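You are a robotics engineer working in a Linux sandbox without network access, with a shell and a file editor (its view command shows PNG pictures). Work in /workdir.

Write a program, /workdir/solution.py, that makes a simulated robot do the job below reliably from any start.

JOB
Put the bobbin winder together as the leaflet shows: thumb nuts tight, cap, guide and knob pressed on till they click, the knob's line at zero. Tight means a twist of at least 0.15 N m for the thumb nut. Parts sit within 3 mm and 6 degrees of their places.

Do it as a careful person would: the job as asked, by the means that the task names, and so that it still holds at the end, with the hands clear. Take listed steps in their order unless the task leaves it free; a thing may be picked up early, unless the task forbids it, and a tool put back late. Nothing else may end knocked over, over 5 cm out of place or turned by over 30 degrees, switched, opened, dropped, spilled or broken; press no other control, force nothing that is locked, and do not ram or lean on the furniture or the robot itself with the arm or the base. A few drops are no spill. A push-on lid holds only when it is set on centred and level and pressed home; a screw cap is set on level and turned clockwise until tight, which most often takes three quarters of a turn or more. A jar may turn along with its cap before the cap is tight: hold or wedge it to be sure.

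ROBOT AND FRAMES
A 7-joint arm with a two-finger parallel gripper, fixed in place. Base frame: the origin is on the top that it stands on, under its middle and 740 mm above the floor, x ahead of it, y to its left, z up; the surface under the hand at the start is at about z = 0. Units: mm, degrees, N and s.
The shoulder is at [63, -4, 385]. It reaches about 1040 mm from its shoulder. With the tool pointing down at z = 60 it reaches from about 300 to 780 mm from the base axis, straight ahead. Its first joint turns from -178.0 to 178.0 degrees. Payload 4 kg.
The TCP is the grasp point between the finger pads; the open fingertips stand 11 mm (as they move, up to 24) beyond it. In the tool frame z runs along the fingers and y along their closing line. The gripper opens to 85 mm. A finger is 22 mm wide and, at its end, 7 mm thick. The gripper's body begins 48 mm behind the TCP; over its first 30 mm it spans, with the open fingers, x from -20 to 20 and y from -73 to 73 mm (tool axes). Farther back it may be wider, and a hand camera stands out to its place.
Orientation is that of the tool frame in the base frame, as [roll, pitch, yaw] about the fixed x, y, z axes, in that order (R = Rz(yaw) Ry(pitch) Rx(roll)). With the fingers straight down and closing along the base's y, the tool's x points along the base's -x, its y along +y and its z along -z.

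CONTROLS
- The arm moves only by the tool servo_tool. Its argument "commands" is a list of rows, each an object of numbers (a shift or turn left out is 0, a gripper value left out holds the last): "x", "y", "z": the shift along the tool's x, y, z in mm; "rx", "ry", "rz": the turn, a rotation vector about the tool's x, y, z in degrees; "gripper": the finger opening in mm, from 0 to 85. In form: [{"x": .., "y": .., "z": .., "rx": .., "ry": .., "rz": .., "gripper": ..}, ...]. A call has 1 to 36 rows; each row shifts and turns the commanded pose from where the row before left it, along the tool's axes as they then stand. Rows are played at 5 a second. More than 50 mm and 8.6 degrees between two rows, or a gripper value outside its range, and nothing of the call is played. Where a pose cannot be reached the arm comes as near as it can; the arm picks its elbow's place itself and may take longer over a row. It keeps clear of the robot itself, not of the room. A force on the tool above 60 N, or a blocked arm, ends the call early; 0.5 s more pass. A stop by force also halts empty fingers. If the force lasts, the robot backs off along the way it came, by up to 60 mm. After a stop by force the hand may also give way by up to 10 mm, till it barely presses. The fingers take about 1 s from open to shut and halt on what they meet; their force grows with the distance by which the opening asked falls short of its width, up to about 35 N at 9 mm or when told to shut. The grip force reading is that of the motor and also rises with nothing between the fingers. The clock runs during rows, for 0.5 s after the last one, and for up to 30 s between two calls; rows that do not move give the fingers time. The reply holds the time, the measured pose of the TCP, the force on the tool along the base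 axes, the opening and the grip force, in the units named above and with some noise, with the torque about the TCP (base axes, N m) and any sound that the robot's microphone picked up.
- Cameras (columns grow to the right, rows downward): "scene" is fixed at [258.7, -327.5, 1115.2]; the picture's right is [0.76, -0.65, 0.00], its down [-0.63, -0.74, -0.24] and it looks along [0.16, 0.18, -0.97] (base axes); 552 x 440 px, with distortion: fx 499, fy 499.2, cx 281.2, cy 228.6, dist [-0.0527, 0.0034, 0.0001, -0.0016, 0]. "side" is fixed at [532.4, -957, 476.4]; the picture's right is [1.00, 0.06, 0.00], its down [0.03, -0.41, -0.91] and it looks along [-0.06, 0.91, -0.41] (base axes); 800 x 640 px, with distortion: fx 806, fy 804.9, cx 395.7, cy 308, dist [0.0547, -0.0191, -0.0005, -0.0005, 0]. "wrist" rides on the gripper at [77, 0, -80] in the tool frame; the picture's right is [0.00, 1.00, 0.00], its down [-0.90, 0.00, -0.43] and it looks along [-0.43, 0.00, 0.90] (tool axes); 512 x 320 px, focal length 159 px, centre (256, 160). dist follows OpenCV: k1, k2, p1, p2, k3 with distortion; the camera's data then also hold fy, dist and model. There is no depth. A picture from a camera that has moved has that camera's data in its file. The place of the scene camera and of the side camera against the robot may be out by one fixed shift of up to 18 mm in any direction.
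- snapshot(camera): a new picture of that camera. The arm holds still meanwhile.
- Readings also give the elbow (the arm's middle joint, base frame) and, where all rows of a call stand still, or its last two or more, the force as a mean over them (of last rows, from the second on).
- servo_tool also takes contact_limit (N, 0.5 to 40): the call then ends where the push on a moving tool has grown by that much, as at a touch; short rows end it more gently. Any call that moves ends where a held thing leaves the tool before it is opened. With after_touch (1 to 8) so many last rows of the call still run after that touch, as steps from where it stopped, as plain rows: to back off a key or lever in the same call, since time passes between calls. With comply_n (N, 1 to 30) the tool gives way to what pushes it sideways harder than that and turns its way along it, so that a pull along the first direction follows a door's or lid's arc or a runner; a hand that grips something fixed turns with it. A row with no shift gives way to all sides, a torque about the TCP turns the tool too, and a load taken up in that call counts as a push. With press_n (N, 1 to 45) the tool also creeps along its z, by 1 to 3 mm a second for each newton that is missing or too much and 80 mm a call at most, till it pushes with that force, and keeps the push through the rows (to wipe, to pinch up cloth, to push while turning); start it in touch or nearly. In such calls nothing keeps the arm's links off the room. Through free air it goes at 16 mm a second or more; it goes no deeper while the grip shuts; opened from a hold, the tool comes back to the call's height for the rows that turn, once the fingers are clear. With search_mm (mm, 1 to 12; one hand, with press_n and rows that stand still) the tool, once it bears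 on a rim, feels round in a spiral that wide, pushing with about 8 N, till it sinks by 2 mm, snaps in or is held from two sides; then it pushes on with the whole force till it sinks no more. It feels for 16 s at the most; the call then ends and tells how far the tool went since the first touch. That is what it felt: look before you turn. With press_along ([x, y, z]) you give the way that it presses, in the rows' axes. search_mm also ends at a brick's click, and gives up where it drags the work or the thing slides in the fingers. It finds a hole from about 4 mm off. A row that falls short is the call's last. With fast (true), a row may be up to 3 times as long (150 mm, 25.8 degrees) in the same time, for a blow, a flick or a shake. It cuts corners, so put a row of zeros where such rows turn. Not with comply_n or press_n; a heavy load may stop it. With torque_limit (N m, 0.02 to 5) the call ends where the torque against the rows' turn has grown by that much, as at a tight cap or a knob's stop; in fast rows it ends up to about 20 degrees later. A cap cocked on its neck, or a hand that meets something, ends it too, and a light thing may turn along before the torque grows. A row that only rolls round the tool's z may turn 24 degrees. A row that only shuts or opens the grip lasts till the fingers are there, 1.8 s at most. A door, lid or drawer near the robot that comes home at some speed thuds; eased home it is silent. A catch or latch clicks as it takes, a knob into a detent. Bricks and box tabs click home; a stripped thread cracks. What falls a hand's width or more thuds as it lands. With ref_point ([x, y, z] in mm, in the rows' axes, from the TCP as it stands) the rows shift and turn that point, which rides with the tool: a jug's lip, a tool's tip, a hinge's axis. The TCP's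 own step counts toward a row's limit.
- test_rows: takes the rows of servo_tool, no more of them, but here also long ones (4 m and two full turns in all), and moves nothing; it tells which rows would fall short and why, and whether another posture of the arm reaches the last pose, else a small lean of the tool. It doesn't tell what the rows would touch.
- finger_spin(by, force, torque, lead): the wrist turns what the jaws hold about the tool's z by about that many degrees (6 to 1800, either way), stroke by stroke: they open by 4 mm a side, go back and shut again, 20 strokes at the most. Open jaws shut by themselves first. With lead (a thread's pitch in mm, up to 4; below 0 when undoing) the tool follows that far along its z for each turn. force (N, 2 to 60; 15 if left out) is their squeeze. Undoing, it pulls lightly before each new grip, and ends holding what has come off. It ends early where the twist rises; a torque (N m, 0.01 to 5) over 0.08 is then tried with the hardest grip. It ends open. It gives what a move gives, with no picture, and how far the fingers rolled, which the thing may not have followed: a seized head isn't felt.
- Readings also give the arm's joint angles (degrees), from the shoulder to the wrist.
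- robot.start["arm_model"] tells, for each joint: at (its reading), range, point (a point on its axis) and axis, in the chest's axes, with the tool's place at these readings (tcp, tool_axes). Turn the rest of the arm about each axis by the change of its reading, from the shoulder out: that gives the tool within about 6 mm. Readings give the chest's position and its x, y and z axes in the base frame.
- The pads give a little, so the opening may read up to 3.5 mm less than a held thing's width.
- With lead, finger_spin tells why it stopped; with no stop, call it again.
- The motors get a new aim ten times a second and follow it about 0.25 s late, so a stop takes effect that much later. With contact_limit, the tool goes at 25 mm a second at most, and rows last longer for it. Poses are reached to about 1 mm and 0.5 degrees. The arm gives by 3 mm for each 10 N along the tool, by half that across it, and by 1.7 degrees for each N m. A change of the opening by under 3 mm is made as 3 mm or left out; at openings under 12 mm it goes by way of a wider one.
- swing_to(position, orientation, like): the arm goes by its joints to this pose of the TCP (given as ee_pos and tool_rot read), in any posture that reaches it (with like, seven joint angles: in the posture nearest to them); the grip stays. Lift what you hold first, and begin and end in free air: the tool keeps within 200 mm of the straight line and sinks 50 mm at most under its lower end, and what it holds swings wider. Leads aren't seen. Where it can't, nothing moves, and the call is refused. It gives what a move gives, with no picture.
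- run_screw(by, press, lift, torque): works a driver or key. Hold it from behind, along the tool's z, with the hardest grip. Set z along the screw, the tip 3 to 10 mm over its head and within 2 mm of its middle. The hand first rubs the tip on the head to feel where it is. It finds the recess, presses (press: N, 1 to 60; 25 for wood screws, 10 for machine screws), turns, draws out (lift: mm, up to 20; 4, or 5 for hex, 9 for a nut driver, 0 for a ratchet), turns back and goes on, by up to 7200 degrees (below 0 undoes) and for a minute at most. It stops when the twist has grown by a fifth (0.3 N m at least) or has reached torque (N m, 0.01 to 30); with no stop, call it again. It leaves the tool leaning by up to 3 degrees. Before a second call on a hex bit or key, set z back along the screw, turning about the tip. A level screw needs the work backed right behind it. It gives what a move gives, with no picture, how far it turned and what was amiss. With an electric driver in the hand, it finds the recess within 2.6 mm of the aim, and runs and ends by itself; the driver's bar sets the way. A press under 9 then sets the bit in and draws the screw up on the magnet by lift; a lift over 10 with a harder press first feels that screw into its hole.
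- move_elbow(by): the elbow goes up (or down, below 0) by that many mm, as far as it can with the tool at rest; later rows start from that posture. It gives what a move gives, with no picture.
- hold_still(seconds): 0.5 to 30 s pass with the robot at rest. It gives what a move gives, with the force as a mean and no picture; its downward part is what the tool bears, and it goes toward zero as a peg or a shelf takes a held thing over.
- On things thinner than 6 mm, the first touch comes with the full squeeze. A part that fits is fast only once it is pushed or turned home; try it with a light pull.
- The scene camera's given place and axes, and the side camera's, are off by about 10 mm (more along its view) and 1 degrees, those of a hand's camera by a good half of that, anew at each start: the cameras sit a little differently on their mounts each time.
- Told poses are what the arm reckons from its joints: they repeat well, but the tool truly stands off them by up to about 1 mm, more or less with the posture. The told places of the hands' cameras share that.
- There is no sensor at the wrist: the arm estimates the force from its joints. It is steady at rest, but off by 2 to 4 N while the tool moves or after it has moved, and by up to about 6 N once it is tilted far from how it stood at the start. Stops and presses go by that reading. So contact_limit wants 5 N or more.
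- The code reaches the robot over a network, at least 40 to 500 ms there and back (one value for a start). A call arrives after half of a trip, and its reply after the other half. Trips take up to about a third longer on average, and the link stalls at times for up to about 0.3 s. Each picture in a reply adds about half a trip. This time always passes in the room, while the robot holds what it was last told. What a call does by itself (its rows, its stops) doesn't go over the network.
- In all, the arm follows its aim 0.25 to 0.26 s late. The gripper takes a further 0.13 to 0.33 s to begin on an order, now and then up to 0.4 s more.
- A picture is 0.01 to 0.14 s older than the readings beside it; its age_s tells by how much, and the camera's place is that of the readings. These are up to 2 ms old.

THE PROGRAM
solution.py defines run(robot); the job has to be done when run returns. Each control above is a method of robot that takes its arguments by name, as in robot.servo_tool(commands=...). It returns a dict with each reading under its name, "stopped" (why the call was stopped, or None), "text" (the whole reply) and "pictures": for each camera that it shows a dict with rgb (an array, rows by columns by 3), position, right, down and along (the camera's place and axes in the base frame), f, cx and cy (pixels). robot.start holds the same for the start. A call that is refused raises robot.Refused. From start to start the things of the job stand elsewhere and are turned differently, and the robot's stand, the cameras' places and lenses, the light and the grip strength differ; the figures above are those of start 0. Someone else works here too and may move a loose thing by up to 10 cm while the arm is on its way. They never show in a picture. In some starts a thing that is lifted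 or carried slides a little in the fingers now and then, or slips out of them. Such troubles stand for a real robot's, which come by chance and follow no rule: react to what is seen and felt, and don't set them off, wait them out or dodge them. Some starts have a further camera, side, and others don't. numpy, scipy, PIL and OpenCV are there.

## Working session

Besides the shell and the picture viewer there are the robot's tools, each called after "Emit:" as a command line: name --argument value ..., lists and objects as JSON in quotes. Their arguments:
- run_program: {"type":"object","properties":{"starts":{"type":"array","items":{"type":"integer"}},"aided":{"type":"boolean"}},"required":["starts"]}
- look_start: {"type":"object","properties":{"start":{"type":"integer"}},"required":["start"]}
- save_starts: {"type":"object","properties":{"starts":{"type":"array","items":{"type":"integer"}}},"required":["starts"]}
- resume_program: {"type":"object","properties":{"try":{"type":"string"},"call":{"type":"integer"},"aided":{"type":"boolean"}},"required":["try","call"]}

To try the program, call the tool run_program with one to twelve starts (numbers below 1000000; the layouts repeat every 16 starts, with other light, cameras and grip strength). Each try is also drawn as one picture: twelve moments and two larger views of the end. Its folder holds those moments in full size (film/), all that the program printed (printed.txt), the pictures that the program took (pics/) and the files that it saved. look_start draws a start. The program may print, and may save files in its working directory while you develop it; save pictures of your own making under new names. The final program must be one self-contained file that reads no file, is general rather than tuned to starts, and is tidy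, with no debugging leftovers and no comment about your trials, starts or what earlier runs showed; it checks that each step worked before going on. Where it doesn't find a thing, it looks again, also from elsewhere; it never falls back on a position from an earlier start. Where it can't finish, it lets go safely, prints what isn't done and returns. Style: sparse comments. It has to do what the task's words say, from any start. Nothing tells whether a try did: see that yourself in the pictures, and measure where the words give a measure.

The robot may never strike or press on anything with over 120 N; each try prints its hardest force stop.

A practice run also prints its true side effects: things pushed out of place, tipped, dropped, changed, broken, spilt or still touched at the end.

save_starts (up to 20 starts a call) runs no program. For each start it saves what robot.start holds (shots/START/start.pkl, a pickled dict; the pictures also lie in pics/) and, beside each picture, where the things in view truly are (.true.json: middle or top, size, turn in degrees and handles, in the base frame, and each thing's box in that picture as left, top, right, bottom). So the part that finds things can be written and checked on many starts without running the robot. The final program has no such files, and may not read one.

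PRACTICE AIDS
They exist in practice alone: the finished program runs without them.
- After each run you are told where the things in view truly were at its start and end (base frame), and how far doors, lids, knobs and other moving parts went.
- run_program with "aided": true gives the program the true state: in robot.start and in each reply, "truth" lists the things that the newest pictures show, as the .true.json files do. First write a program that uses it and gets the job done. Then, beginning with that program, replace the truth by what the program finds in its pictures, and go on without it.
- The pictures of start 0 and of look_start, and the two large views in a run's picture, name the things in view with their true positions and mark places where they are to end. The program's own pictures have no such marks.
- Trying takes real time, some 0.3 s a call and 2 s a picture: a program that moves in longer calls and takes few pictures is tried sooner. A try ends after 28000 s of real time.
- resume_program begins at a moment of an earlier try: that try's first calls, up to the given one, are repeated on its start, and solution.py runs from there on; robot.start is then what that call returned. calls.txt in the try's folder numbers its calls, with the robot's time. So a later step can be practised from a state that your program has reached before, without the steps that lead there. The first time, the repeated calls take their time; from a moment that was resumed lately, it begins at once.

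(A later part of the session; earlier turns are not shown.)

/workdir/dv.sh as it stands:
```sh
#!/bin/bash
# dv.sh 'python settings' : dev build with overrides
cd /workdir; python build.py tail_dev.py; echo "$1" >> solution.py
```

```bash
cd /workdir && ./dv.sh 'DROP_P=0.25' && cat src/i_grasps.py
```

```text
2306 lines
# ---------------------------------------------------------------- planning grasps

BACK_OFF, HOVER = 75.0, 25.0


def backed(tool, distance):
    return tool @ frame([0, 0, -distance])


def tip_corners(rotation, gap):
    """The corners of a fingertip about the TCP, the lower one first."""
    corners = np.array([[-11, 0, fingertip(gap)], [11, 0, fingertip(gap)]]) @ rotation.T
    return corners[np.argsort(corners[:, 2].round(6), kind='stable')]


def level_grasp(width, height, tilt):
    """The tool's pose, camera toward +x, with its fingertips down to the origin of a thing that rises so high."""
    rotation = pointing_down(0, tilt)
    slant, rise = np.radians(max(abs(tilt), 0.01)), 0.75 * min(height, 16) if height > 3 else 0.5
    ahead = min(rise / np.tan(slant), 22 / np.cos(slant) - rise * np.tan(slant))
    offset = (ahead - rise * np.tan(slant)) / 2 * (1 if tilt >= 0 else -1)
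    return frame([-offset, 0, 0] - tip_corners(rotation, width)[0], rotation)


def raising_grasp(kind, tilt):
    """The tool's pose about an upright part such that it can also lie on the side away from the fingers."""
    rotation = pointing_down(0, tilt)
    low, high = tip_corners(rotation, kind.width)
    reach = min(kind.width / 2 - 1.5, 8) * np.sign(tilt)
    return frame([reach - high[0], 0, max(kind.tips, 1.5) - low[2]], rotation)


class Move:
    """A pose of the tool at a part, with the ways there and back and what it all costs."""

    def __init__(self, tool, pose, width, cost=0.0, play=15):
        self.tool, self.hold, self.width, self.cost = tool, inv(tool) @ pose, width, cost
        self.opening = min(width + play, 85)
        self.there = self.back = self.joints = self.stance = None
        self.checked = False

    @property
    def pose(self):
        return self.tool @ self.hold

    def carried(self, motion):
        """The same move at a part that has undergone this motion."""
        move = copy.copy(self)
        move.tool = motion @ self.tool
        move.there, move.back = (([motion @ pose for pose in way[0]], *way[1:]) for way in (self.there, self.back))
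        return move


class Planner:
    """Finds ways to take a part and to set it down. With fine, it tries more and accepts less room."""

    def __init__(self, scout, part, fine=False):
        self.scout, self.arm, self.part, self.kind, self.fine = scout, scout.hand.arm, part, part.kind, fine
        self.with_part, self.without_part = scout.space(), scout.space(part)

    def carrying_picks(self, tilts, leans=(0,), shifts=(0,)):
        """Grasps with the closing line about level; leans tip that line and shifts go across it."""
        kind, pose = self.kind, self.part.pose
        corners = apply(pose, kind.body)
        floor, height = corners[:, 2].min(), np.ptp(corners[:, 2])
        foot = np.r_[apply(pose, kind.shape.middle)[:2], floor]
        standing = abs(pose[2, 2]) > 0.98
        tips = (max(kind.tips, 0.4) if self.part.on == 'nothing' else kind.tips) if standing else max(1.5, height / 2 - 8)
        all_round = standing and not kind.square
        first = heading(pose[:, 0 if standing else 2])
        moves = []
        for side in first + np.arange(0, 360, (5 if self.fine else 15) if all_round else 90):
            place = frame(foot, yaw=side)
            width = kind.width if all_round else np.ptp(corners @ place[:3, 1])
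            if not kind.square and abs(place[:3, 1] @ pose[:3, 2]) < 0.1:
                width = kind.width
            held = pose @ frame(yaw=(side - first) * np.sign(pose[2, 2])) if all_round and not kind.period else pose
            for tilt, lean, shift in itertools.product(tilts, (0,) if all_round else leans, shifts):
                play = 25 if height > 60 else 9 if lean or self.fine or self.part.flat else 15
                deepest = max(tips - 1, 0.4) + ((width + play) / 2 + 7) * abs(np.sin(np.radians(lean)))
                if width > 70 or lean and deepest > height / 2 - 1:
                    continue
                grasp = frame([shift, 0, deepest if lean else tips], turn([lean, 0, 0])) @ level_grasp(width, height - tips, tilt)
                cost = 0.012 * abs(tilt) + 0.008 * max(-tilt, 0) + 0.1 * abs(lean) + abs(shift) / kind.shape.radius
                cost += (abs(width - kind.width) > 4) + self.part.flat * 0.05 * abs(tilt)
                moves.append(Move(place @ grasp, held, width, cost, play))
        return self.with_ways(moves)

    def turning_picks(self):
        """Grasps after which a quarter turn about the closing line brings the part nearer to upright."""
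        kind, picks = self.kind, []
        for pick in self.carrying_picks((-40, -35, 45, 50, 55), shifts=(0, -4, 4, -8, 8) if kind.name == 'bar' else (0,)):
            pick.stance = turn(-90 * np.sign(pick.tool[2, 0]) * pick.tool[:3, 1]) @ pick.pose[:3, :3]
            before, after = (abs(r[2, 2]) if kind.flips else r[2, 2] for r in (pick.pose, pick.stance))
            if after > before + 0.5 and apply(kind.resting(pick.stance), kind.centre)[2] < max(kind.width, kind.height):
                picks.append(pick)
        return picks

    def raising_picks(self):
        """Grasps of a long, lying part that also serve to stand it up."""
        kind, pose, moves = self.kind, self.part.pose, []
        if abs(pose[2, 2]) > 0.7 or kind.height < 1.5 * kind.width:
            return []
        for pose, tilt in itertools.product([pose, kind.flipped(pose)][:1 + kind.flips], (45, -45, 35, -35, 55, -55)):
            turned_pose = pose @ frame(yaw=heading(-pose[2, :2] * np.sign(tilt)))
            moves.append(Move(turned_pose @ raising_grasp(kind, tilt), pose if kind.period else turned_pose,
                              kind.width, 0.02 * abs(abs(tilt) - 45) + 0.3 * (tilt < 0), 9 if self.fine else 15))
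        return self.with_ways(moves)

    def with_ways(self, picks):
        lift = 5 if self.part.on != 'rack' else 32 if self.kind.name == 'mast' else 10
        for pick in picks:
            lifted = shifted(pick.tool, lift * UP)
            pick.there = [backed(pick.tool, BACK_OFF), pick.tool], pick.opening, self.with_part
            pick.back = [pick.tool, lifted, backed(lifted, BACK_OFF)], pick.width, self.without_part
        return self.reachable(picks)

    def places(self, hold, width, poses, rise):
        """Ways to lower the part, so held, from this far above any of the poses."""
        moves = []
        for pose in poses:
            tool = pose @ inv(hold)
            lowest = tool[2, 3] + tip_corners(tool[:3, :3], width)[0, 2]
            above = max(0, apply(pose, self.kind.shape.corners)[:, 2].min() + 0.4 - lowest) * UP
            move = Move(shifted(tool, above), shifted(pose, above), width, play=11)
            move.there = [shifted(tool, rise * UP), move.tool], width, self.without_part
            move.back = [move.tool, backed(move.tool, BACK_OFF)], move.opening, self.without_part
            moves.append(move)
        return self.reachable(moves)

    def reachable(self, moves):
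        """The moves that the arm can make from end to end, cheapest first."""
        if not moves:
            return []
        joints, costs = self.arm.postures([move.tool for move in moves])
        for ends in ([move.back[0][-1] for move in moves], [move.there[0][0] for move in moves]):
            found, spare = self.arm.solve(np.array(ends), joints)
            costs[(spare < 1) | (abs(found - joints).max(1) > 50)] = np.inf
        for move, start, cost in zip(moves, found, costs):
            gaps = [apart(move.tool, pose) for pose in self.scout.dead_ends]
            move.joints = start
            move.cost += cost + sum(3 * np.exp(-angle / 25) for distance, angle in gaps if distance < 50)
        return sorted((move for move in moves if np.isfinite(move.cost)), key=lambda move: move.cost)

    def cheapest(self, moves):
        """The cheapest move once tight clearance is charged for; None if none is free."""
        while moves:
            move = min(moves, key=lambda move: move.cost)
            if move.checked:
                return move if np.isfinite(move.cost) else None
            move.cost, move.checked = move.cost + self.tightness(move), True
        return None

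    def tightness(self, move):
        room, least = np.inf, -3.5 if self.fine else 0.0
        for poses, gap, space in (move.there, move.back):
            room = min(room, space.room_along(poses, gap, least))
            if room < least:
                return np.inf
        start, space = move.there[0][0], self.without_part
        wide = min(space.arm_room(start, self.arm.forward(move.joints[None])[1][0]), space.room(start, move.there[1]) + 5)
        return np.inf if wide < 0 else max(0, 1 - room / 4) ** 2 + max(0, 1 - wide / 30)

    def fitting(self, step, hold, width):
        """The best way to fit the part, so held, or None."""
        seat = self.scout.bench.housing @ step.seat
        poses = [seat @ frame(yaw=yaw) for yaw in range(0, 360, self.kind.period or 15)]
        return self.cheapest(self.places(hold, width, poses, step.entry - step.height + HOVER))

    def direct_pick(self, step):
        """The best pick that also serves to fit the part, or None."""
        picks = self.carrying_picks(self.tilts()) if self.part.pose[2, 2] > 0.7 else self.raising_picks()
        groups = {}
        for pick in picks:
            groups.setdefault((pick.hold.round(1) + 0.0).tobytes(), []).append(pick)
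        best, least = None, np.inf
        for moves in groups.values():
            pick = self.cheapest(moves) if moves[0].cost < least else None
            place = pick and pick.cost < least and self.fitting(step, pick.hold, pick.width)
            if place and pick.cost + place.cost < least:
                best, least = pick, pick.cost + place.cost
        return best

    def tilts(self):
        return range(-40, 61, 5 if self.fine else 10)

    def spinning_pick(self):
        """A grasp of a nut on its thread, as nearly along it as the arm can."""
        kind, head = self.kind, apply(self.part.pose, [0, 0, 9])
        for slant in range(0, 13, 2):
            tools = [backed(frame(head, pointing_down(yaw, tilt)), fingertip(kind.width) - 6)
                     for yaw in range(0, 360, 15) for tilt in {slant, -slant}]
            pick = self.cheapest(self.with_ways([Move(tool, self.part.pose, kind.width) for tool in tools]))
            if pick:
                return pick
        return None

    def pick(self, step):
        """The best pick; if it has a stance, the part is first to be set down in that."""
        kind, pose = self.kind, self.part.pose
        if self.part.on == 'pin':
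            return self.spinning_pick() if step.fit == 'screw' else self.cheapest(self.carrying_picks(self.tilts()))
        pick, slender = self.direct_pick(step), kind.height > 4 * kind.width
        if pick is None and pose[2, 2] < 0.7 and not slender:
            pick = self.staged(self.raising_picks(), np.eye(3)) or self.staged(self.turning_picks())
        shifts = (0, -30, 30, -55, 55) if slender and pose[2, 2] < 0.7 else (0,)
        return pick or self.staged(self.carrying_picks(self.tilts(), range(-24, 25, 8), shifts), pose[:3, :3])

    def staged(self, picks, stance=None):
        """The cheapest of the picks after which the part can be set down, or None."""
        for pick in itertools.islice(self.free_ones(picks), 8):
            pick.stance = pick.stance if stance is None else stance
            if any(next(moves, None) for moves in self.stagings(pick.hold, pick.width, pick.stance, 2)):
                return pick
        return None

    def free_ones(self, moves):
        while move := self.cheapest(moves):
            moves.remove(move)
            yield move

    def stagings(self, hold, width, stance, count):
        """For each of so many clear spots, the ways to set the part down there."""
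        for spot in self.scout.bench.free_spots(self.arm.foot, self.part.centre, self.part)[:count]:
            poses = [self.kind.resting(turn([0, 0, yaw]) @ stance, spot) for yaw in range(0, 360, 20)]
            yield self.free_ones(self.places(hold, width, poses, 45))

    def staging(self, step, hold, width, stance):
        """A way to set the part down where it can well be taken again, or None."""
        fallback, later = None, copy.copy(self)
        later.with_part = self.without_part
        for moves in self.stagings(hold, width, stance, 6):
            for move in itertools.islice(moves, None if self.kind.square or stance[2, 2] < 0.7 else 1):
                fallback = fallback or move
                spot = apply(move.pose, self.kind.centre) * [1, 1, 0]
                later.part = Part({self.kind: (1, self.kind.resting(move.pose[:3, :3], spot))})
                if later.direct_pick(step) or (stance[2, 2] < 0.7 and not later.raising_picks()
                                               and later.staged(later.turning_picks())):
                    return move
        return fallback
```

Emit:
run_program --starts '[0,1,2,4,6,9]' --aided true

```text
start 0: the program ran to its end; ended at 3283 s after 1737 calls; force stops 0; side effects: none; picture: runs/022_start0/film.png
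truly, at the start (base frame, mm): winder housing middle [469.0, -42.0, 58.0], turned -60.0 degrees; tension base middle [259.0, 50.0, 5.0], turned 10.0 degrees; felt washer middle [308.0, 298.0, 26.0], turned -48.0 degrees; tension disc middle [268.0, 343.0, 26.0], turned -48.0 degrees; tension disc middle [348.0, 254.0, 26.0], turned -48.0 degrees; felt washer middle [388.0, 210.0, 26.0], turned -48.0 degrees; tension spring middle [93.0, 229.0, 8.0], turned -38.0 degrees; stop lever middle [390.0, -186.0, 5.0], turned 74.0 degrees; drive collar middle [645.0, -422.0, 5.0], turned 98.0 degrees; empty bobbin middle [566.0, -261.0, 6.0], turned -62.0 degrees; felt pad middle [216.0, -55.0, 5.0], turned -105.0 degrees; cone holder middle [227.0, 459.0, 21.0], turned -94.0 degrees; quilting thread cone middle [195.0, 274.0, 50.0], turned 43.0 degrees; square mast middle [234.0, 380.0, 89.0], turned -48.0 degrees; eyelet bar middle [643.0, -13.0, 14.0], turned -55.0 degrees; thumb nut middle [237.0, 193.0, 7.0], turned 100.0 degrees
truly, at the end (base frame, mm): winder housing middle [469.0, -42.0, 58.0], turned -60.0 degrees; tension base middle [443.0, -67.0, 59.0], turned -14.0 degrees; felt washer middle [442.0, -68.0, 74.0], turned -90.0 degrees; tension disc middle [442.0, -68.0, 71.0], turned -60.0 degrees; tension disc middle [443.0, -67.0, 68.0], turned -105.0 degrees; felt washer middle [442.0, -67.0, 65.0], turned -90.0 degrees; tension spring middle [442.0, -68.0, 84.0], turned -144.0 degrees; stop lever middle [533.0, -121.0, 69.0], turned -150.0 degrees; drive collar middle [484.0, -143.0, 59.0], turned -7.0 degrees; empty bobbin middle [484.0, -142.0, 70.0], turned -88.0 degrees; felt pad middle [451.0, 53.0, 59.0], turned 60.0 degrees; cone holder middle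 [451.0, 53.0, 84.0], turned 56.0 degrees; quilting thread cone middle [451.0, 54.0, 113.0], turned -91.0 degrees; square mast middle [483.0, -3.0, 129.0], turned -60.0 degrees; eyelet bar middle [600.0, -60.0, 14.0], turned -65.0 degrees; thumb nut middle [551.0, -111.0, 81.0], turned 70.0 degrees
END bar it does not go home
left 0 cpu 210

start 1: the program ran to its end; ended at 2802 s after 1435 calls; force stops 0; side effects: none; picture: runs/022_start1/film.png
truly, at the start (base frame, mm): winder housing middle [527.0, -38.0, 58.0], turned 132.0 degrees; tension base middle [325.0, -24.0, 5.0], turned -119.0 degrees; felt washer middle [298.0, 211.0, 26.0], turned -42.0 degrees; tension disc middle [254.0, 251.0, 26.0], turned -42.0 degrees; tension disc middle [342.0, 170.0, 26.0], turned -42.0 degrees; felt washer middle [387.0, 130.0, 26.0], turned -42.0 degrees; tension spring middle [334.0, 347.0, 8.0], turned -126.0 degrees; stop lever middle [445.0, -131.0, 5.0], turned 179.0 degrees; drive collar middle [672.0, -326.0, 5.0], turned 165.0 degrees; empty bobbin middle [532.0, -237.0, 6.0], turned 66.0 degrees; felt pad middle [303.0, -208.0, 5.0], turned 139.0 degrees; cone holder middle [357.0, -73.0, 21.0], turned 126.0 degrees; quilting thread cone middle [177.0, 388.0, 50.0], turned 175.0 degrees; square mast middle [217.0, 285.0, 89.0], turned -42.0 degrees; eyelet bar middle [517.0, -454.0, 14.0], turned 49.0 degrees; thumb nut middle [292.0, 67.0, 7.0], turned -7.0 degrees
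truly, at the end (base frame, mm): winder housing middle [527.0, -38.0, 58.0], turned 132.0 degrees; tension base middle [549.0, -7.0, 59.0], turned -78.0 degrees; felt washer middle [548.0, -8.0, 65.0], turned -95.0 degrees; tension disc middle [548.0, -8.0, 71.0], turned -49.0 degrees; tension disc middle [548.0, -8.0, 68.0], turned -79.0 degrees; tension spring middle [549.0, -8.0, 84.0], turned 155.0 degrees; stop lever middle [449.0, 27.0, 69.0], turned 41.0 degrees; drive collar middle [493.0, 58.0, 59.0], turned 65.0 degrees; empty bobbin middle [493.0, 58.0, 70.0], turned 135.0 degrees; felt pad middle [564.0, -128.0, 59.0], turned 166.0 degrees; cone holder middle [564.0, -129.0, 84.0], turned 131.0 degrees; quilting thread cone middle [565.0, -129.0, 113.0], turned -90.0 degrees; square mast middle [521.0, -79.0, 129.0], turned -48.0 degrees; eyelet bar middle [521.0, -79.0, 198.0], turned 132.0 degrees; thumb nut middle [434.0, 13.0, 81.0], turned -45.0 degrees; thumb nut middle [549.0, -8.0, 99.0], turned 85.0 degrees
left 0 cpu 258

start 2: the program ran to its end; ended at 3822 s after 1844 calls; force stops 0; side effects: none; picture: runs/022_start2/film.png
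truly, at the start (base frame, mm): winder housing middle [413.0, -109.0, 58.0], turned -42.0 degrees; tension base middle [243.0, -172.0, 5.0], turned 176.0 degrees; felt washer middle [312.0, 186.0, 26.0], turned -42.0 degrees; tension disc middle [267.0, 226.0, 26.0], turned -42.0 degrees; tension disc middle [357.0, 146.0, 26.0], turned -42.0 degrees; felt washer middle [401.0, 106.0, 26.0], turned -42.0 degrees; tension spring middle [315.0, -277.0, 8.0], turned 100.0 degrees; stop lever middle [774.0, -360.0, 5.0], turned 69.0 degrees; drive collar middle [639.0, -101.0, 5.0], turned -43.0 degrees; empty bobbin middle [419.0, -305.0, 6.0], turned 6.0 degrees; felt pad middle [519.0, -15.0, 5.0], turned 137.0 degrees; cone holder middle [434.0, 52.0, 21.0], turned 119.0 degrees; quilting thread cone middle [107.0, 333.0, 50.0], turned -90.0 degrees; square mast middle [230.0, 259.0, 89.0], turned -42.0 degrees; eyelet bar middle [798.0, -189.0, 14.0], turned 114.0 degrees; thumb nut middle [294.0, 41.0, 7.0], turned -74.0 degrees
truly, at the end (base frame, mm): winder housing middle [431.0, -97.0, 58.0], turned -32.0 degrees; tension base middle [420.0, -132.0, 59.0], turned 177.0 degrees; felt washer middle [419.0, -132.0, 74.0], turned -93.0 degrees; tension disc middle [419.0, -132.0, 71.0], turned -98.0 degrees; tension disc middle [419.0, -132.0, 68.0], turned -93.0 degrees; felt washer middle [419.0, -132.0, 65.0], turned -77.0 degrees; tension spring middle [420.0, -132.0, 84.0], turned 128.0 degrees; stop lever middle [525.0, -136.0, 69.0], turned -121.0 degrees; drive collar middle [492.0, -178.0, 59.0], turned 177.0 degrees; empty bobbin middle [492.0, -178.0, 70.0], turned 47.0 degrees; felt pad middle [370.0, -21.0, 59.0], turned 29.0 degrees; cone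 holder middle [370.0, -22.0, 84.0], turned -141.0 degrees; quilting thread cone middle [371.0, -21.0, 113.0], turned -111.0 degrees; square mast middle [425.0, -56.0, 129.0], turned -32.0 degrees; eyelet bar middle [425.0, -56.0, 198.0], turned -28.0 degrees; thumb nut middle [535.0, -118.0, 81.0], turned 49.0 degrees
END bar it was not found
left 0 cpu 1937

start 4: the program ran to its end; ended at 6211 s after 2802 calls; force stops 0; side effects: none; picture: runs/022_start4/film.png
truly, at the start (base frame, mm): winder housing middle [431.0, -92.0, 58.0], turned -45.0 degrees; tension base middle [249.0, 28.0, 5.0], turned -46.0 degrees; felt washer middle [303.0, 223.0, 26.0], turned -47.0 degrees; tension disc middle [262.0, 267.0, 26.0], turned -47.0 degrees; tension disc middle [344.0, 179.0, 26.0], turned -47.0 degrees; felt washer middle [385.0, 135.0, 26.0], turned -47.0 degrees; tension spring middle [484.0, 35.0, 8.0], turned 140.0 degrees; stop lever middle [409.0, -305.0, 5.0], turned -78.0 degrees; drive collar middle [658.0, -342.0, 5.0], turned -153.0 degrees; empty bobbin middle [588.0, -175.0, 6.0], turned -18.0 degrees; felt pad middle [381.0, 318.0, 5.0], turned -95.0 degrees; cone holder middle [263.0, -151.0, 21.0], turned 42.0 degrees; quilting thread cone middle [175.0, 378.0, 50.0], turned -76.0 degrees; square mast middle [228.0, 303.0, 89.0], turned -47.0 degrees; eyelet bar middle [802.0, -225.0, 14.0], turned -123.0 degrees; thumb nut middle [171.0, -13.0, 7.0], turned -113.0 degrees
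truly, at the end (base frame, mm): winder housing middle [431.0, -92.0, 58.0], turned -45.0 degrees; tension base middle [411.0, -123.0, 59.0], turned -91.0 degrees; felt washer middle [411.0, -123.0, 68.0], turned -112.0 degrees; tension disc middle [411.0, -123.0, 74.0], turned -61.0 degrees; tension disc middle [410.0, -123.0, 71.0], turned -91.0 degrees; felt washer middle [411.0, -123.0, 65.0], turned -74.0 degrees; tension spring middle [527.0, 165.0, 8.0], turned -116.0 degrees; stop lever middle [513.0, -152.0, 69.0], turned -136.0 degrees; drive collar middle [470.0, -185.0, 59.0], turned 101.0 degrees; empty bobbin middle [532.0, -167.0, 60.0], turned -91.0 degrees; felt pad middle [389.0, -4.0, 59.0], turned -123.0 degrees; cone holder middle [389.0, -4.0, 84.0], turned 91.0 degrees; quilting thread cone middle [266.0, 536.0, 21.0], turned 99.0 degrees; square mast middle [430.0, 242.0, 6.0], turned 114.0 degrees; eyelet bar middle [802.0, -225.0, 14.0], turned -123.0 degrees; thumb nut middle [527.0, -138.0, 81.0], turned -153.0 degrees
END washer it was not found
END bobbin it was not found
END cone it does not go home
END mast it does not go home
left 0 cpu 1103

start 6: the program ran to its end; ended at 3477 s after 1799 calls; force stops 0; side effects: none; picture: runs/022_start6/film.png
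truly, at the start (base frame, mm): winder housing middle [613.0, -87.0, 58.0], turned 127.0 degrees; tension base middle [324.0, 316.0, 5.0], turned -138.0 degrees; felt washer middle [286.0, 258.0, 26.0], turned -45.0 degrees; tension disc middle [244.0, 301.0, 26.0], turned -45.0 degrees; tension disc middle [329.0, 216.0, 26.0], turned -45.0 degrees; felt washer middle [371.0, 173.0, 26.0], turned -45.0 degrees; tension spring middle [137.0, 257.0, 8.0], turned -86.0 degrees; stop lever middle [423.0, -332.0, 5.0], turned -80.0 degrees; drive collar middle [536.0, 91.0, 5.0], turned -37.0 degrees; empty bobbin middle [440.0, -270.0, 6.0], turned -113.0 degrees; felt pad middle [372.0, 68.0, 5.0], turned -143.0 degrees; cone holder middle [203.0, 5.0, 21.0], turned -163.0 degrees; quilting thread cone middle [63.0, 284.0, 50.0], turned 76.0 degrees; square mast middle [208.0, 336.0, 89.0], turned -45.0 degrees; eyelet bar middle [699.0, -437.0, 14.0], turned -121.0 degrees; thumb nut middle [290.0, 22.0, 7.0], turned 59.0 degrees
truly, at the end (base frame, mm): winder housing middle [612.0, -88.0, 58.0], turned 127.0 degrees; tension base middle [636.0, -60.0, 59.0], turned -86.0 degrees; felt washer middle [285.0, 259.0, 26.0], turned -45.0 degrees; tension disc middle [636.0, -59.0, 69.0], turned -54.0 degrees; tension disc middle [628.0, -83.0, 64.0], turned 128.0 degrees; felt washer middle [636.0, -59.0, 66.0], turned -84.0 degrees; tension spring middle [137.0, 257.0, 8.0], turned -86.0 degrees; stop lever middle [540.0, -17.0, 69.0], turned 36.0 degrees; drive collar middle [587.0, 10.0, 59.0], turned 90.0 degrees; empty bobbin middle [587.0, 11.0, 70.0], turned -89.0 degrees; felt pad middle [642.0, -181.0, 59.0], turned 118.0 degrees; cone holder middle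 [642.0, -180.0, 84.0], turned -99.0 degrees; quilting thread cone middle [642.0, -181.0, 113.0], turned -150.0 degrees; square mast middle [424.0, 260.0, 75.0], turned -46.0 degrees; eyelet bar middle [699.0, -437.0, 14.0], turned -121.0 degrees; thumb nut middle [524.0, -29.0, 81.0], turned -63.0 degrees
END disc it was not found
END mast it was not found
left 0 cpu 219

start 9: the program ran to its end; ended at 3731 s after 1716 calls; force stops 0; side effects: none; picture: runs/022_start9/film.png
truly, at the start (base frame, mm): winder housing middle [414.0, -39.0, 58.0], turned -45.0 degrees; tension base middle [513.0, 45.0, 5.0], turned 130.0 degrees; felt washer middle [289.0, 266.0, 26.0], turned -46.0 degrees; tension disc middle [247.0, 309.0, 26.0], turned -46.0 degrees; tension disc middle [331.0, 223.0, 26.0], turned -46.0 degrees; felt washer middle [373.0, 180.0, 26.0], turned -46.0 degrees; tension spring middle [224.0, -106.0, 8.0], turned 36.0 degrees; stop lever middle [308.0, -172.0, 5.0], turned 160.0 degrees; drive collar middle [603.0, -50.0, 5.0], turned 133.0 degrees; empty bobbin middle [499.0, -198.0, 6.0], turned -128.0 degrees; felt pad middle [397.0, 302.0, 5.0], turned 148.0 degrees; cone holder middle [286.0, 114.0, 21.0], turned -157.0 degrees; quilting thread cone middle [173.0, 255.0, 50.0], turned -21.0 degrees; square mast middle [213.0, 345.0, 89.0], turned -46.0 degrees; eyelet bar middle [769.0, -310.0, 14.0], turned 66.0 degrees; thumb nut middle [201.0, -47.0, 7.0], turned -170.0 degrees
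truly, at the end (base frame, mm): winder housing middle [414.0, -39.0, 58.0], turned -45.0 degrees; tension base middle [394.0, -70.0, 59.0], turned 116.0 degrees; felt washer middle [289.0, 266.0, 26.0], turned -46.0 degrees; tension disc middle [423.0, -89.0, 56.0], turned 162.0 degrees; tension disc middle [393.0, -70.0, 69.0], turned -105.0 degrees; felt washer middle [394.0, -70.0, 66.0], turned 159.0 degrees; tension spring middle [224.0, -106.0, 8.0], turned 36.0 degrees; stop lever middle [495.0, -98.0, 69.0], turned -135.0 degrees; drive collar middle [454.0, -132.0, 59.0], turned -161.0 degrees; empty bobbin middle [453.0, -133.0, 70.0], turned 48.0 degrees; felt pad middle [371.0, 49.0, 59.0], turned 104.0 degrees; cone holder middle [372.0, 49.0, 84.0], turned 179.0 degrees; quilting thread cone middle [372.0, 49.0, 113.0], turned 23.0 degrees; square mast middle [417.0, 3.0, 129.0], turned 135.0 degrees; eyelet bar middle [417.0, 3.0, 198.0], turned -45.0 degrees; thumb nut middle [510.0, -84.0, 81.0], turned 9.0 degrees
END disc it was not found
END knob it does not go home
left 0 cpu 189
```

```bash
cd /workdir && cat dg.py lg.sh && python dg.py '022*' sum
```

```text
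"""dg.py RUN [fail|drop] [maxlines]: digest of the steps with drops or failures"""
import sys,re,glob
mode=sys.argv[2] if len(sys.argv)>2 else 'fail'; most=int(sys.argv[3]) if len(sys.argv)>3 else 14
for f in sorted(glob.glob(f'/workdir/runs/{sys.argv[1]}/log.txt')):
    groups=[[]]; name=None
    for l in open(f).read().splitlines():
        m=re.match(r'([a-z]+) t \d',l)
        if m and m[1]!=name: groups.append([]); name=m[1]
        groups[-1].append(l)
        if l.startswith('END'): groups.append([]); name=None
    for g in groups:
        bad=any(l.startswith(('END','Traceback')) for l in g); drop=any('DROP' in l or 'TROUBLE' in l for l in g)
        if mode=='sum':
            if drop or bad: print(f.split('/')[-2][4:],'FAIL' if bad else 'ok  ',[l for l in g if l[0]!=' '][0].split()[0],[re.sub(r' +',' ',l.split(' t ')[1].split(' tilt')[0]).replace('.0','').replace('.','')+'S'*('stage' in l) for l in g if re.match(r'[a-z]+ t \d',l)][1:4])
        elif bad if mode=='fail' else drop and not bad:
            g=[re.sub(r' +',' ',l).replace("'",'').replace('.0 ',' ')[:130] for l in g if not re.match(r'\s+(track|new|gone|measure(?!.*SLID)|refused)',l)]
            i=next((i for i,l in enumerate(g) if 'DROP' in l or 'TROUBLE' in l),0)
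            print('==',f.split('/')[-2],g[0][:20]); print('\n'.join([l for l in g[i:] if 'on purpose' not in l][:most]))
#!/bin/bash
# lg.sh RUN [from-pattern] [lines]
grep -v "track\|  new\|gone" /workdir/runs/$1/log.txt | sed -n "/${2:-.}/,\$p" | head -${3:-60} | cut -c1-${4:-170}
start0 ok   base ['2525 nothing [312 63 5] lean 0']
start0 ok   washer ['5638 nothing [433 110 12] lean 86S', '6318 nothing [ 271 -420 12] lean 83S', '6968 nothing [ 271 -422 2] lean 0']
start0 ok   nut ['8892 nothing [ 737 -164 9] lean 0', '9472 pin [442 -67 104] lean 0']
start0 ok   bobbin ['12468 nothing [ 531 -205 6] lean 0']
start0 ok   guide ['1664 nothing [ 650 -253 8] lean 90S', '17165 nothing [ 392 -330 7] lean 90', '17617 nothing [ 576 -213 7] lean 90S']
start0 ok   knob ['20014 nothing [ 72 383 10] lean 180S', '20853 nothing [ 387 -331 15] lean 90S', '21429 nothing [ 389 -331 8] lean 0']
start0 ok   pad ['22457 nothing [349 -28 4] lean 0', '27278 pin [452 51 115] lean 32']
start0 ok   mast ['30951 nothing [485 90 5] lean 90']
start0 FAIL bar ['32006 nothing [600 -60 13] lean 0', '32174 nothing [600 -60 13] lean 0', '32384 nothing [601 -59 13] lean 0']
start1 ok   washer ['2614 nothing [477 115 1] lean 0', '2768 rack [298 210 25] lean 0']
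start1 ok   washer ['4473 nothing [473 125 1] lean 0']
start1 ok   spring ['5584 nothing [323 356 8] lean 0']
start1 ok   collar ['8986 nothing [ 640 -176 5] lean 0']
start1 ok   bobbin ['10046 nothing [ 625 -222 6] lean 0']
start1 ok   cap ['11512 nothing [ 551 -154 60] lean 0']
start1 ok   lever ['12373 nothing [ 443 -154 4] lean 0']
start1 ok   guide ['1595 nothing [ 675 -366 7] lean 90']
start1 ok   knob ['17182 nothing [324 55 8] lean 0']
start1 ok   cone ['19375 nothing [ 125 -139 22] lean 95']
start1 ok   mast ['24746 nothing [582 -79 59] lean 90S', '25259 nothing [ 451 -271 5] lean 90S', '25839 nothing [ 449 -271 5] lean 90']
start1 ok   bar ['26871 nothing [ 483 -257 11] lean 90S', '27553 nothing [ 448 -270 13] lean 0']
start2 ok   base ['2459 nothing [ 279 -185 4] lean 0']
start2 ok   disc ['3624 rack [266 226 25] lean 0', '4446 rack [357 146 26] lean 0']
start2 ok   nut ['5885 nothing [ 650 -320 9] lean 0', '6314 pin [ 396 -141 102] lean 0']
start2 ok   cap ['9694 nothing [ 452 -339 6] lean 0']
start2 ok   lever ['10602 nothing [ 360 -360 5] lean 0', '1106 nothing [ 332 -385 8] lean 90S', '11709 nothing [ 331 -390 5] lean 0']
start2 ok   holder ['17687 nothing [450 71 12] lean 94S', '18249 nothing [360 359 12] lean 94']
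start2 ok   cone ['19304 nothing [147 257 22] lean 95S', '19663 nothing [147 257 22] lean 95S', '20393 nothing [329 390 22] lean 95']
start2 ok   mast ['22167 nothing [329 84 13] lean 81']
start2 FAIL bar []
start4 ok   washer ['4989 rack [303 223 25] lean 0']
start4 FAIL disc ['5844 rack [262 267 25] lean 0']
start4 FAIL bobbin []
start4 ok   lever ['33558 nothing [ 381 -328 4] lean 0']
start4 ok   nut ['34987 nothing [495 51 5] lean 173S', '35088 nothing [497 55 9] lean 0', '35488 pin [ 526 -138 85] lean 0']
start4 ok   guide ['42294 nothing [ 543 -352 8] lean 90']
start4 ok   knob ['44361 nothing [358 46 8] lean 0', '44552 nothing [358 44 8] lean 0']
start4 ok   holder ['46106 nothing [ 289 -163 20] lean 0']
start4 FAIL cone ['47103 nothing [306 510 22] lean 95S']
start4 FAIL mast ['54256 nothing [431 242 5] lean 90S']
start6 FAIL disc ['3708 nothing [344 231 15] lean 0', '4417 rack [244 301 25] lean 0', '5126 nothing [344 231 15] lean 0']
start6 ok   collar ['15043 nothing [574 34 59] lean 0']
start6 ok   bobbin ['15969 nothing [ 477 -228 5] lean 0']
start6 ok   nut ['17987 nothing [454 -47 5] lean 180S', '1865 nothing [ 451 -241 12] lean 90S', '1935 nothing [ 449 -269 9] lean 0']
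start6 ok   guide ['22695 nothing [ 449 -270 7] lean 90', '23314 nothing [ 635 -367 7] lean 90']
start6 ok   holder ['25418 nothing [462 -65 12] lean 94S', '26055 nothing [ 450 -240 12] lean 94']
start6 ok   cone ['27319 nothing [240 75 22] lean 95']
start6 FAIL mast []
start9 ok   washer ['3111 nothing [464 193 1] lean 0']
start9 FAIL disc ['4325 rack [246 309 25] lean 0']
start9 ok   collar ['23823 pin [ 452 -133 84] lean 24']
start9 ok   bobbin ['24987 nothing [ 515 -183 6] lean 0']
start9 ok   lever ['26664 nothing [ 379 -166 5] lean 0']
start9 FAIL knob []
start9 ok   bar ['36721 nothing [ 471 -336 13] lean 0']
```

```bash
cd /workdir && python dg.py '022*' fail 26
```

```text
== 022_start0 bar t 3148.5 nothing
 DROP bar from [586. -8. 152.]
 seek bar {upright: (0.59, [600.0, -60.0, 13.0]), inverted: (0.41, [600.0, -60.0, 13.0]), lying: (0.34, [598.0, -58.0, 12.0])}
 settled 0.59 T[ 0.6 -0.1 -1.2] tilt 0/0 3
bar t 3200.6 nothing [600. -60. 13.] lean 0 tilt 0 cost 1.9 
 review {bar: 0.59} [600. -60.1 13.2]
 TROUBLE 3214.1 the fingers met something
bar t 3217.4 nothing [600. -60. 13.] lean 0 tilt -5 cost 2 
 review {bar: 0.51} [599.7 -59.2 13.1]
 TROUBLE 3235.1 the fingers met something
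bar t 3238.4 nothing [601. -59. 13.] lean 0 tilt -20 cost 3.6 
 review {bar: 0.58} [600.9 -59.5 13.1]
 TROUBLE 3254.1 the fingers met something
bar t 3257.4 nothing [601. -60. 13.] lean 0 tilt 15 cost 3.7 
 review {bar: 0.65} [600.3 -60.4 13.2]
 TROUBLE 3273.2 the fingers met something
END it does not go home
== 022_start2 bar t 2278.7 nothing
 DROP bar from [416. -68. 271.]
 on pin 0.52 [ 0.5 0.3 -1.3] | 0.4 [ 0.8 -0.3 2.1] 8 False T[ 0.6 -0.1 0.3] tilt 0/0
 seek bar {upright: (0.14, [409.0, -16.0, 67.0]), inverted: (0.15, [408.0, -17.0, 67.0]), lying: (0.14, [414.0, -29.0, 64.0])}
 seek bar {upright: (0.04, [348.0, 205.0, 26.0]), inverted: (0.04, [383.0, 171.0, 26.0]), lying: (0.05, [328.0, 203.0, 23.0])}
 on pin 0.46 [ 0.8 -0.3 0.6] | 0.52 [0.8 0.9 0.7] 3 False T[-2. 0.9 1.4] tilt 0/0
 seek bar {upright: (0.11, [413.0, -26.0, 67.0]), inverted: (0.11, [416.0, -24.0, 67.0]), lying: (0.11, [412.0, -27.0, 65.0])}
 seek bar {upright: (0.04, [246.0, 280.0, 26.0]), inverted: (0.04, [386.0, 167.0, 26.0]), lying: (0.04, [358.0, 176.0, 24.0])}
 on pin 0.23 [-0.3 -0.1 1.2] | 0.35 [ 0.1 -0.2 6.7] 14 False T[-6.4 -7.8 2. ] tilt 1/0
 seek bar {upright: (0.14, [405.0, -4.0, 67.0]), inverted: (0.16, [407.0, -4.0, 67.0]), lying: (0.17, [407.0, -1.0, 65.0])}
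 seek bar {upright: (0.04, [360.0, 187.0, 26.0]), inverted: (0.04, [391.0, 161.0, 25.0]), lying: (0.04, [404.0, 131.0, 23.0])}
 seek bar {upright: (0.01, [331.0, -449.0, 13.0]), inverted: (0.0, [316.0, -432.0, 13.0]), lying: (0.01, [339.0, -421.0, 11.0])}
 leaning [(0.02, 88), (0.02, 83), (0.02, 82), (0.01, 42)]
 settled 0.01 3
 TROUBLE 3263.4 it is not where it was seen
 on pin 0.12 [-0.4 0.1 -0.5] | 0.11 [ 0.1 0.6 17.8] 15 False T[-10.7 14.9 -3.1] tilt 9/0
 seek bar {upright: (0.08, [425.0, -26.0, 67.0]), inverted: (0.2, [410.0, -6.0, 67.0]), lying: (0.1, [498.0, -86.0, 65.0])}
 seek bar {upright: (0.04, [388.0, 163.0, 26.0]), inverted: (0.04, [392.0, 162.0, 26.0]), lying: (0.04, [407.0, 128.0, 23.0])}
 on pin 0.09 [-0.1 -0.2 -0.3] | 0.2 [ 0.2 1.3 16.9] 14 False T[-0.8 15.7 1. ] tilt 0/0
 seek bar {upright: (0.15, [436.0, -140.0, 67.0]), inverted: (0.11, [410.0, -4.0, 67.0]), lying: (0.1, [359.0, -119.0, 65.0])}
 seek bar {upright: (0.04, [403.0, 150.0, 26.0]), inverted: (0.04, [417.0, 136.0, 26.0]), lying: (0.06, [417.0, 121.0, 23.0])}
END it was not found
== 022_start4 disc t 542 rack [344
 DROP disc from [ 412. -123. 155.]
 on pin 0.9 [-0.3 0. 0.9] | 0.9 [-0.2 0.1 0.8] 1 False T[-0.6 0.3 -1.1] tilt 0/0
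 seek washer {upright: (0.13, [469.0, -185.0, 56.0])}
 review {washer: 0.03} [387. 135.7 25.4]
 review {washer: 0.02} [301.6 229.4 25.3]
 seek washer {upright: (0.02, [299.0, 279.0, 14.0])}
 tick 0.9 [-0.3 0. 0.9] 0.0
 on pin 0.08 [-0.2 -0. 0.3] | 0.08 [-0.2 0. 0.3] 1 False T[3.3 0.1 6.3] tilt 0/0
 seek washer {upright: (0.3, [472.0, -214.0, 56.0])}
 review {washer: 0.03} [379.7 135.5 25.4]
 review {washer: 0.03} [296.2 222.2 25.4]
 seek washer {upright: (0.02, [300.0, 277.0, 14.0])}
 on pin 0.08 [-0.1 0.1 0.5] | 0.08 [-0.1 0.1 0.6] 1 False T[3.4 0.3 6.4] tilt 0/0
 seek washer {upright: (0.25, [348.0, -91.0, 56.0])}
 review {washer: 0.03} [379.5 135.6 25.4]
 review {washer: 0.03} [296.7 223.6 25.3]
 seek washer {upright: (0.02, [292.0, 285.0, 14.0])}
 on pin 0.07 [-0.4 -0. 0.2] | 0.08 [-0.4 -0. 0.2] 2 False T[ 3.5 -0. 6.1] tilt 0/0
 seek washer {upright: (0.21, [471.0, -215.0, 56.0])}
 review {washer: 0.03} [387. 135. 25.4]
 review {washer: 0.03} [297. 222.5 25.3]
 seek washer {upright: (0.02, [298.0, 280.0, 14.0])}
 on pin 0.08 [-0.1 -0. 0.5] | 0.08 [-0. -0.1 0.6] 1 False T[3.3 0.1 6.5] tilt 0/0
 seek washer {upright: (0.1, [469.0, -185.0, 56.0])}
 review {washer: 0.03} [378.7 136.6 25.4]
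 review {washer: 0.02} [297. 222.9 25.3]
== 022_start4 bobbin t 1871.1 noth
 DROP bobbin from [ 528. -155. 140.]
 on pin 0.17 [-0.1 0.2 -1.6] | 0.23 [-0.2 0. 8.3] 1 False 
 seek bobbin {upright: (0.15, [395.0, 26.0, 60.0]), lying: (0.27, [341.0, -86.0, 67.0])}
 seek bobbin {upright: (0.07, [385.0, 145.0, 18.0]), lying: (0.11, [385.0, 156.0, 25.0])}
 on pin 0.18 [-0.1 -0.2 -1.5] | 0.17 [ 0.5 -0.2 6.6] 8 False 
 seek bobbin {upright: (0.22, [343.0, -81.0, 60.0]), lying: (0.31, [343.0, -84.0, 67.0])}
 seek bobbin {upright: (0.05, [386.0, 145.0, 18.0]), lying: (0.05, [380.0, 145.0, 25.0])}
 on pin 0.25 [-0. 0.2 -1.8] | 0.25 [-0.1 0.2 0.6] 11 False 
 seek bobbin {upright: (0.23, [345.0, -80.0, 60.0]), lying: (0.26, [339.0, -82.0, 67.0])}
 seek bobbin {upright: (0.05, [385.0, 145.0, 18.0]), lying: (0.05, [293.0, 288.0, 25.0])}
 on pin 0.15 [ 0.1 0. -0.9] | 0.16 [0.4 0.2 3.6] 11 False 
 seek bobbin {upright: (0.23, [343.0, -82.0, 60.0]), lying: (0.31, [343.0, -84.0, 67.0])}
 seek bobbin {upright: (0.04, [385.0, 145.0, 18.0]), lying: (0.04, [403.0, 164.0, 25.0])}
 on pin 0.19 [ 0. 0.1 -1.2] | 0.24 [0.2 0.1 0.5] 12 False 
 seek bobbin {upright: (0.23, [344.0, -80.0, 60.0]), lying: (0.29, [380.0, 1.0, 67.0])}
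 seek bobbin {upright: (0.02, [382.0, 144.0, 18.0]), lying: (0.03, [337.0, 240.0, 25.0])}
 on pin 0.25 [ 0. 0.1 -1.7] | 0.26 [0. 0.3 0.8] 11 False 
 seek bobbin {upright: (0.23, [343.0, -81.0, 60.0]), lying: (0.29, [342.0, -86.0, 67.0])}
 seek bobbin {upright: (0.06, [385.0, 144.0, 18.0]), lying: (0.04, [407.0, 163.0, 25.0])}
END it was not found
== 022_start4 cone t 4657.4 nothin
 TROUBLE 4681.5 the part slipped out of the fingers
 seek cone {upright: (0.1, [295.0, 501.0, 45.0]), inverted: (0.1, [301.0, 497.0, 56.0]), lying: (0.67, [306.0, 510.0, 22.0])}
 settled 0.67 T[-0.2 0.6 0.8] tilt 94/95 3
cone t 4710.3 nothing [306. 510. 22.] lean 95 tilt 0 cost 0.8 stage
 review {cone: 0.66} [305.8 511.1 22. ]
 near 0.78 [-0.1 0.3 -0.2] 25.7 T[-0.3 0.3 0.3] tilt 94/95
 TROUBLE 4732.7 the part slipped out of the fingers
 seek cone {upright: (0.08, [276.0, 543.0, 45.0]), inverted: (0.09, [277.0, 532.0, 55.0]), lying: (0.55, [260.0, 535.0, 22.0])}
 settled 0.55 T[-0.2 0.9 0.6] tilt 94/95 3
 seek cone {upright: (0.09, [273.0, 543.0, 45.0]), inverted: (0.06, [275.0, 533.0, 55.0]), lying: (0.66, [261.0, 535.0, 22.0])}
 settled 0.66 T[-0.1 -0.1 1. ] tilt 94/95 3
 seek cone {upright: (0.08, [275.0, 543.0, 45.0]), inverted: (0.08, [276.0, 533.0, 55.0]), lying: (0.54, [259.0, 535.0, 22.0])}
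 leaning [(0.5, 94), (0.49, 98), (0.33, 88), (0.4, 83)]
 settled 0.54 T[ 0.4 -1.4 0.3] tilt 94/95 3
 seek cone {upright: (0.08, [272.0, 542.0, 45.0]), inverted: (0.07, [275.0, 533.0, 55.0]), lying: (0.51, [259.0, 535.0, 22.0])}
 leaning [(0.56, 93), (0.47, 98), (0.4, 87), (0.4, 84)]
 settled 0.51 T[ 1.3 -1.3 0.1] tilt 94/95 3
 seek cone {upright: (0.09, [273.0, 543.0, 45.0]), inverted: (0.07, [275.0, 533.0, 55.0]), lying: (0.63, [261.0, 535.0, 22.0])}
 settled 0.63 T[-0.1 -0.3 0.9] tilt 94/95 3
 seek cone {upright: (0.08, [276.0, 542.0, 45.0]), inverted: (0.09, [277.0, 533.0, 55.0]), lying: (0.57, [260.0, 535.0, 22.0])}
 settled 0.57 T[-0.3 0.6 0.8] tilt 94/95 3
 TROUBLE 4950.5 there is no way to take it
 seek cone {upright: (0.09, [272.0, 544.0, 45.0]), inverted: (0.07, [248.0, 527.0, 55.0]), lying: (0.64, [261.0, 535.0, 22.0])}
 settled 0.64 T[-0.2 -0.3 1. ] tilt 94/95 3
 seek cone {upright: (0.08, [275.0, 542.0, 45.0]), inverted: (0.06, [255.0, 522.0, 55.0]), lying: (0.64, [261.0, 535.0, 22.0])}
 settled 0.64 T[-0.1 -0.4 1.1] tilt 94/95 3
== 022_start4 mast t 5315 rack [22
 DROP mast from [341. 219. 115.]
 review {mast: 0.03} [226.4 302.1 88.5]
 seek mast {lying: (0.08, [299.0, 281.0, 18.0])}
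 seek mast {lying: (0.5, [431.0, 242.0, 5.0])}
 leaning [(0.24, 83), (0.24, 83), (0.23, 85), (0.22, 82)]
 settled 0.5 T[-0.8 -0.5 -0.6] tilt 90/90 3
mast t 5425.6 nothing [431. 242. 5.] lean 90 tilt 0 cost 2.1 stage
 review {mast: 0.0} [430.5 242.4 5. ]
 seek mast {lying: (0.0, False)}
 leaning [(0.33, 84), (0.31, 84), (0.24, 77), (0.22, 78)]
 settled 0 False 3
 seek mast {lying: (0.0, False)}
 leaning [(0.3, 82), (0.31, 85), (0.25, 78), (0.23, 78)]
 settled 0 False 3
 seek mast {lying: (0.0, False)}
 leaning [(0.3, 85), (0.3, 85), (0.27, 77), (0.25, 77)]
 settled 0 False 3
 seek mast {lying: (0.0, False)}
 leaning [(0.31, 84), (0.29, 86), (0.25, 78), (0.22, 78)]
 settled 0 False 3
 TROUBLE 5568.6 there is no way to take it
 seek mast {lying: (0.0, False)}
 leaning [(0.3, 83), (0.31, 85), (0.2, 78), (0.22, 78)]
 settled 0 False 3
 seek mast {lying: (0.0, False)}
 leaning [(0.29, 83), (0.3, 84), (0.21, 79), (0.23, 78)]
== 022_start6 disc t 295.5 rack [3
 DROP disc from [339. 226. 130.]
 review {disc: 0.14} [334. 218.8 25.4]
 seek disc {upright: (0.84, [345.0, 230.0, 14.0])}
 seek disc {upright: (0.77, [344.0, 231.0, 15.0])}
 settled 0.77 T[-0.6 -0.3 -0.8] tilt 0/0 3
disc t 370.8 nothing [344. 231. 15.] lean 0 tilt 0 cost 0.5 
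 review {disc: 0.92} [344.3 231.3 14.9]
 near 0.77 [ 0.4 -0.3 -0. ] 13.5 T[ 0.3 0.6 -1.1] tilt 0/0
 TROUBLE 392.1 the part slipped out of the fingers
 review {disc: 0.13} [332.7 220. 25.5]
 seek disc {upright: (0.73, [344.0, 230.0, 14.0])}
 seek disc {upright: (0.79, [344.0, 231.0, 15.0])}
 settled 0.79 T[-0.4 0.4 -0.8] tilt 0/0 3
disc t 441.7 rack [244. 301. 25.] lean 0 tilt -20 cost 0.4 
 review {disc: 0.87} [243.4 300.8 25.4]
 near 0.8 [-0.4 -0.2 -0.5] 23.5 T[ 0.6 -0.5 -1.4] tilt 0/0
 enter 0 BLOCKED -2.9 off [0.2 0.3] F [-0.2, -2.2, 1.3]
 felt -37.1 off [1.1 1.2] stopped in row 5: it sank and bears again, or is held from two sides; the commanded pose is now the meas
 down 66.9 want 71.5 [ 1.4 1.3 -0.1] 0.85
 on pin 0.89 [-0.1 0.1 -0.3] | 0.89 [-0.2 0.1 -0.3] 1 False T[-0.9 0.4 -0.2] tilt 0/0
 on pin 0.83 [ 0.3 0.2 -0.8] | 0.83 [ 0.3 0.3 -0.8] 1 False T[-1.1 0.1 -0.5] tilt 0/0
 tick 0.8 [ 0.3 0.2 -0.8] 0.5
disc t 512.6 nothing [344. 231. 15.] lean 0 tilt 0 cost 0.5 
 review {disc: 0.89} [343.8 230.7 15. ]
 near 0.79 [-0.1 -0.2 0.2] 13.8 T[ 0.5 -0. -0.7] tilt 0/0
 TROUBLE 534.4 the part slipped out of the fingers
== 022_start6 mast t 2778.6 rack [
 DROP mast from [415. 270. 139.]
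 review {mast: 0.07} [211.2 337.4 88.5]
 seek mast {lying: (0.06, [276.0, 321.0, 19.0])}
 seek mast {lying: (0.02, [426.0, 110.0, 6.0])}
 leaning [(0.04, 56), (0.03, 55), (0.04, 63), (0.03, 56)]
 settled 0.02 3
 TROUBLE 3023.6 it is not where it was seen
 seek mast {lying: (0.01, [445.0, 127.0, 6.0])}
 leaning [(0.09, 55), (0.1, 55), (0.07, 55), (0.07, 54)]
 settled 0.01 3
 TROUBLE 3251.5 it is not where it was seen
 seek mast {lying: (0.02, [423.0, 160.0, 6.0])}
 leaning [(0.04, 56), (0.05, 49), (0.06, 56), (0.05, 28)]
 settled 0.02 3
 TROUBLE 3449.8 it is not where it was seen
END it was not found
== 022_start9 disc t 379.9 rack [3
 DROP disc from [394. -71. 152.]
 on pin 0.37 [ 0.5 0.2 -2.9] | 0 [0. 0. 0.] 7 False T[-0.6 -0.1 0.3] tilt 0/0
 seek disc {upright: (0.49, [422.0, -89.0, 56.0])}
 review {disc: 0.04} [331.6 219.3 25.4]
 review {disc: 0.04} [240.8 307.8 25.5]
 seek disc {upright: (0.0, False)}
 on pin 0.3 [ 0.2 0.2 -2.9] | 0.16 [-0. 0.2 -0.6] 9 False T[-0.4 0.1 0.1] tilt 0/0
 seek disc {upright: (0.35, [321.0, -30.0, 56.0])}
 review {disc: 0.03} [333.6 219.2 25.5]
 review {disc: 0.03} [240.5 308.1 25.5]
 seek disc {upright: (0.04, [259.0, 328.0, 14.0])}
 on pin 0.39 [-0.1 0. -3.4] | 0.58 [ 0.4 0.5 -1.5] 6 False T[-0.3 0.1 -0.6] tilt 0/0
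 seek disc {upright: (0.41, [329.0, -39.0, 56.0])}
 review {disc: 0.06} [330.9 221.7 25.4]
 review {disc: 0.03} [240.8 307. 25.4]
 seek disc {upright: (0.04, [259.0, 333.0, 14.0])}
 on pin 0.13 [-0.2 -0.3 -1.6] | 0.35 [-0.1 0. -0.7] 6 False T[ 0.7 -0.3 1. ] tilt 0/0
 seek disc {upright: (0.35, [329.0, -39.0, 56.0])}
 review {disc: 0.04} [333.2 219.5 25.5]
 review {disc: 0.03} [240.6 306.1 25.4]
 seek disc {upright: (0.04, [268.0, 324.0, 14.0])}
 on pin 0.3 [ 0.2 -0. -3. ] | 0.46 [ 0. -0.4 -0.4] 9 False T[-0.4 -0.1 -0. ] tilt 0/0
 seek disc {upright: (0.41, [321.0, -30.0, 56.0])}
 review {disc: 0.04} [330.6 218.1 25.5]
 review {disc: 0.03} [241.6 303.6 25.4]
 seek disc {upright: (0.0, False)}
== 022_start9 knob t 3148.4 nothin
 DROP knob from [270. 101. 124.]
 seek knob {upright: (0.0, False), inverted: (0.0, False), lying: (0.53, [93.0, 79.0, 14.0])}
 leaning [(0.6, 33), (0.56, 32), (0.56, 32), (0.6, 31)]
 settled 0.53 1
 seek knob {upright: (0.0, False), inverted: (0.0, False), lying: (0.51, [93.0, 80.0, 14.0])}
 leaning [(0.55, 33), (0.55, 32), (0.56, 41), (0.51, 31)]
 settled 0.51 1
 seek knob {upright: (0.0, False), inverted: (0.0, False), lying: (0.49, [93.0, 80.0, 14.0])}
 leaning [(0.5, 31), (0.55, 33), (0.53, 33), (0.56, 33)]
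 settled 0.49 1
 seek knob {upright: (0.0, False), inverted: (0.0, False), lying: (0.46, [93.0, 79.0, 14.0])}
 leaning [(0.55, 32), (0.56, 31), (0.54, 43), (0.52, 33)]
 settled 0.46 1
 seek knob {upright: (0.0, False), inverted: (0.0, False), lying: (0.56, [93.0, 80.0, 14.0])}
 settled 0.56 1
 seek knob {upright: (0.0, False), inverted: (0.0, False), lying: (0.55, [93.0, 79.0, 14.0])}
 settled 0.55 1
 TROUBLE 3248.2 there is no way to take it
 seek knob {upright: (0.0, False), inverted: (0.0, False), lying: (0.53, [94.0, 80.0, 14.0])}
 leaning [(0.66, 29), (0.6, 32), (0.54, 29), (0.53, 43)]
 settled 0.66 1
 seek knob {upright: (0.0, False), inverted: (0.0, False), lying: (0.55, [94.0, 81.0, 14.0])}
 settled 0.55 1
 seek knob {upright: (0.0, False), inverted: (0.0, False), lying: (0.58, [93.0, 82.0, 14.0])}
 settled 0.58 1
 seek knob {upright: (0.0, False), inverted: (0.0, False), lying: (0.57, [93.0, 80.0, 14.0])}
```

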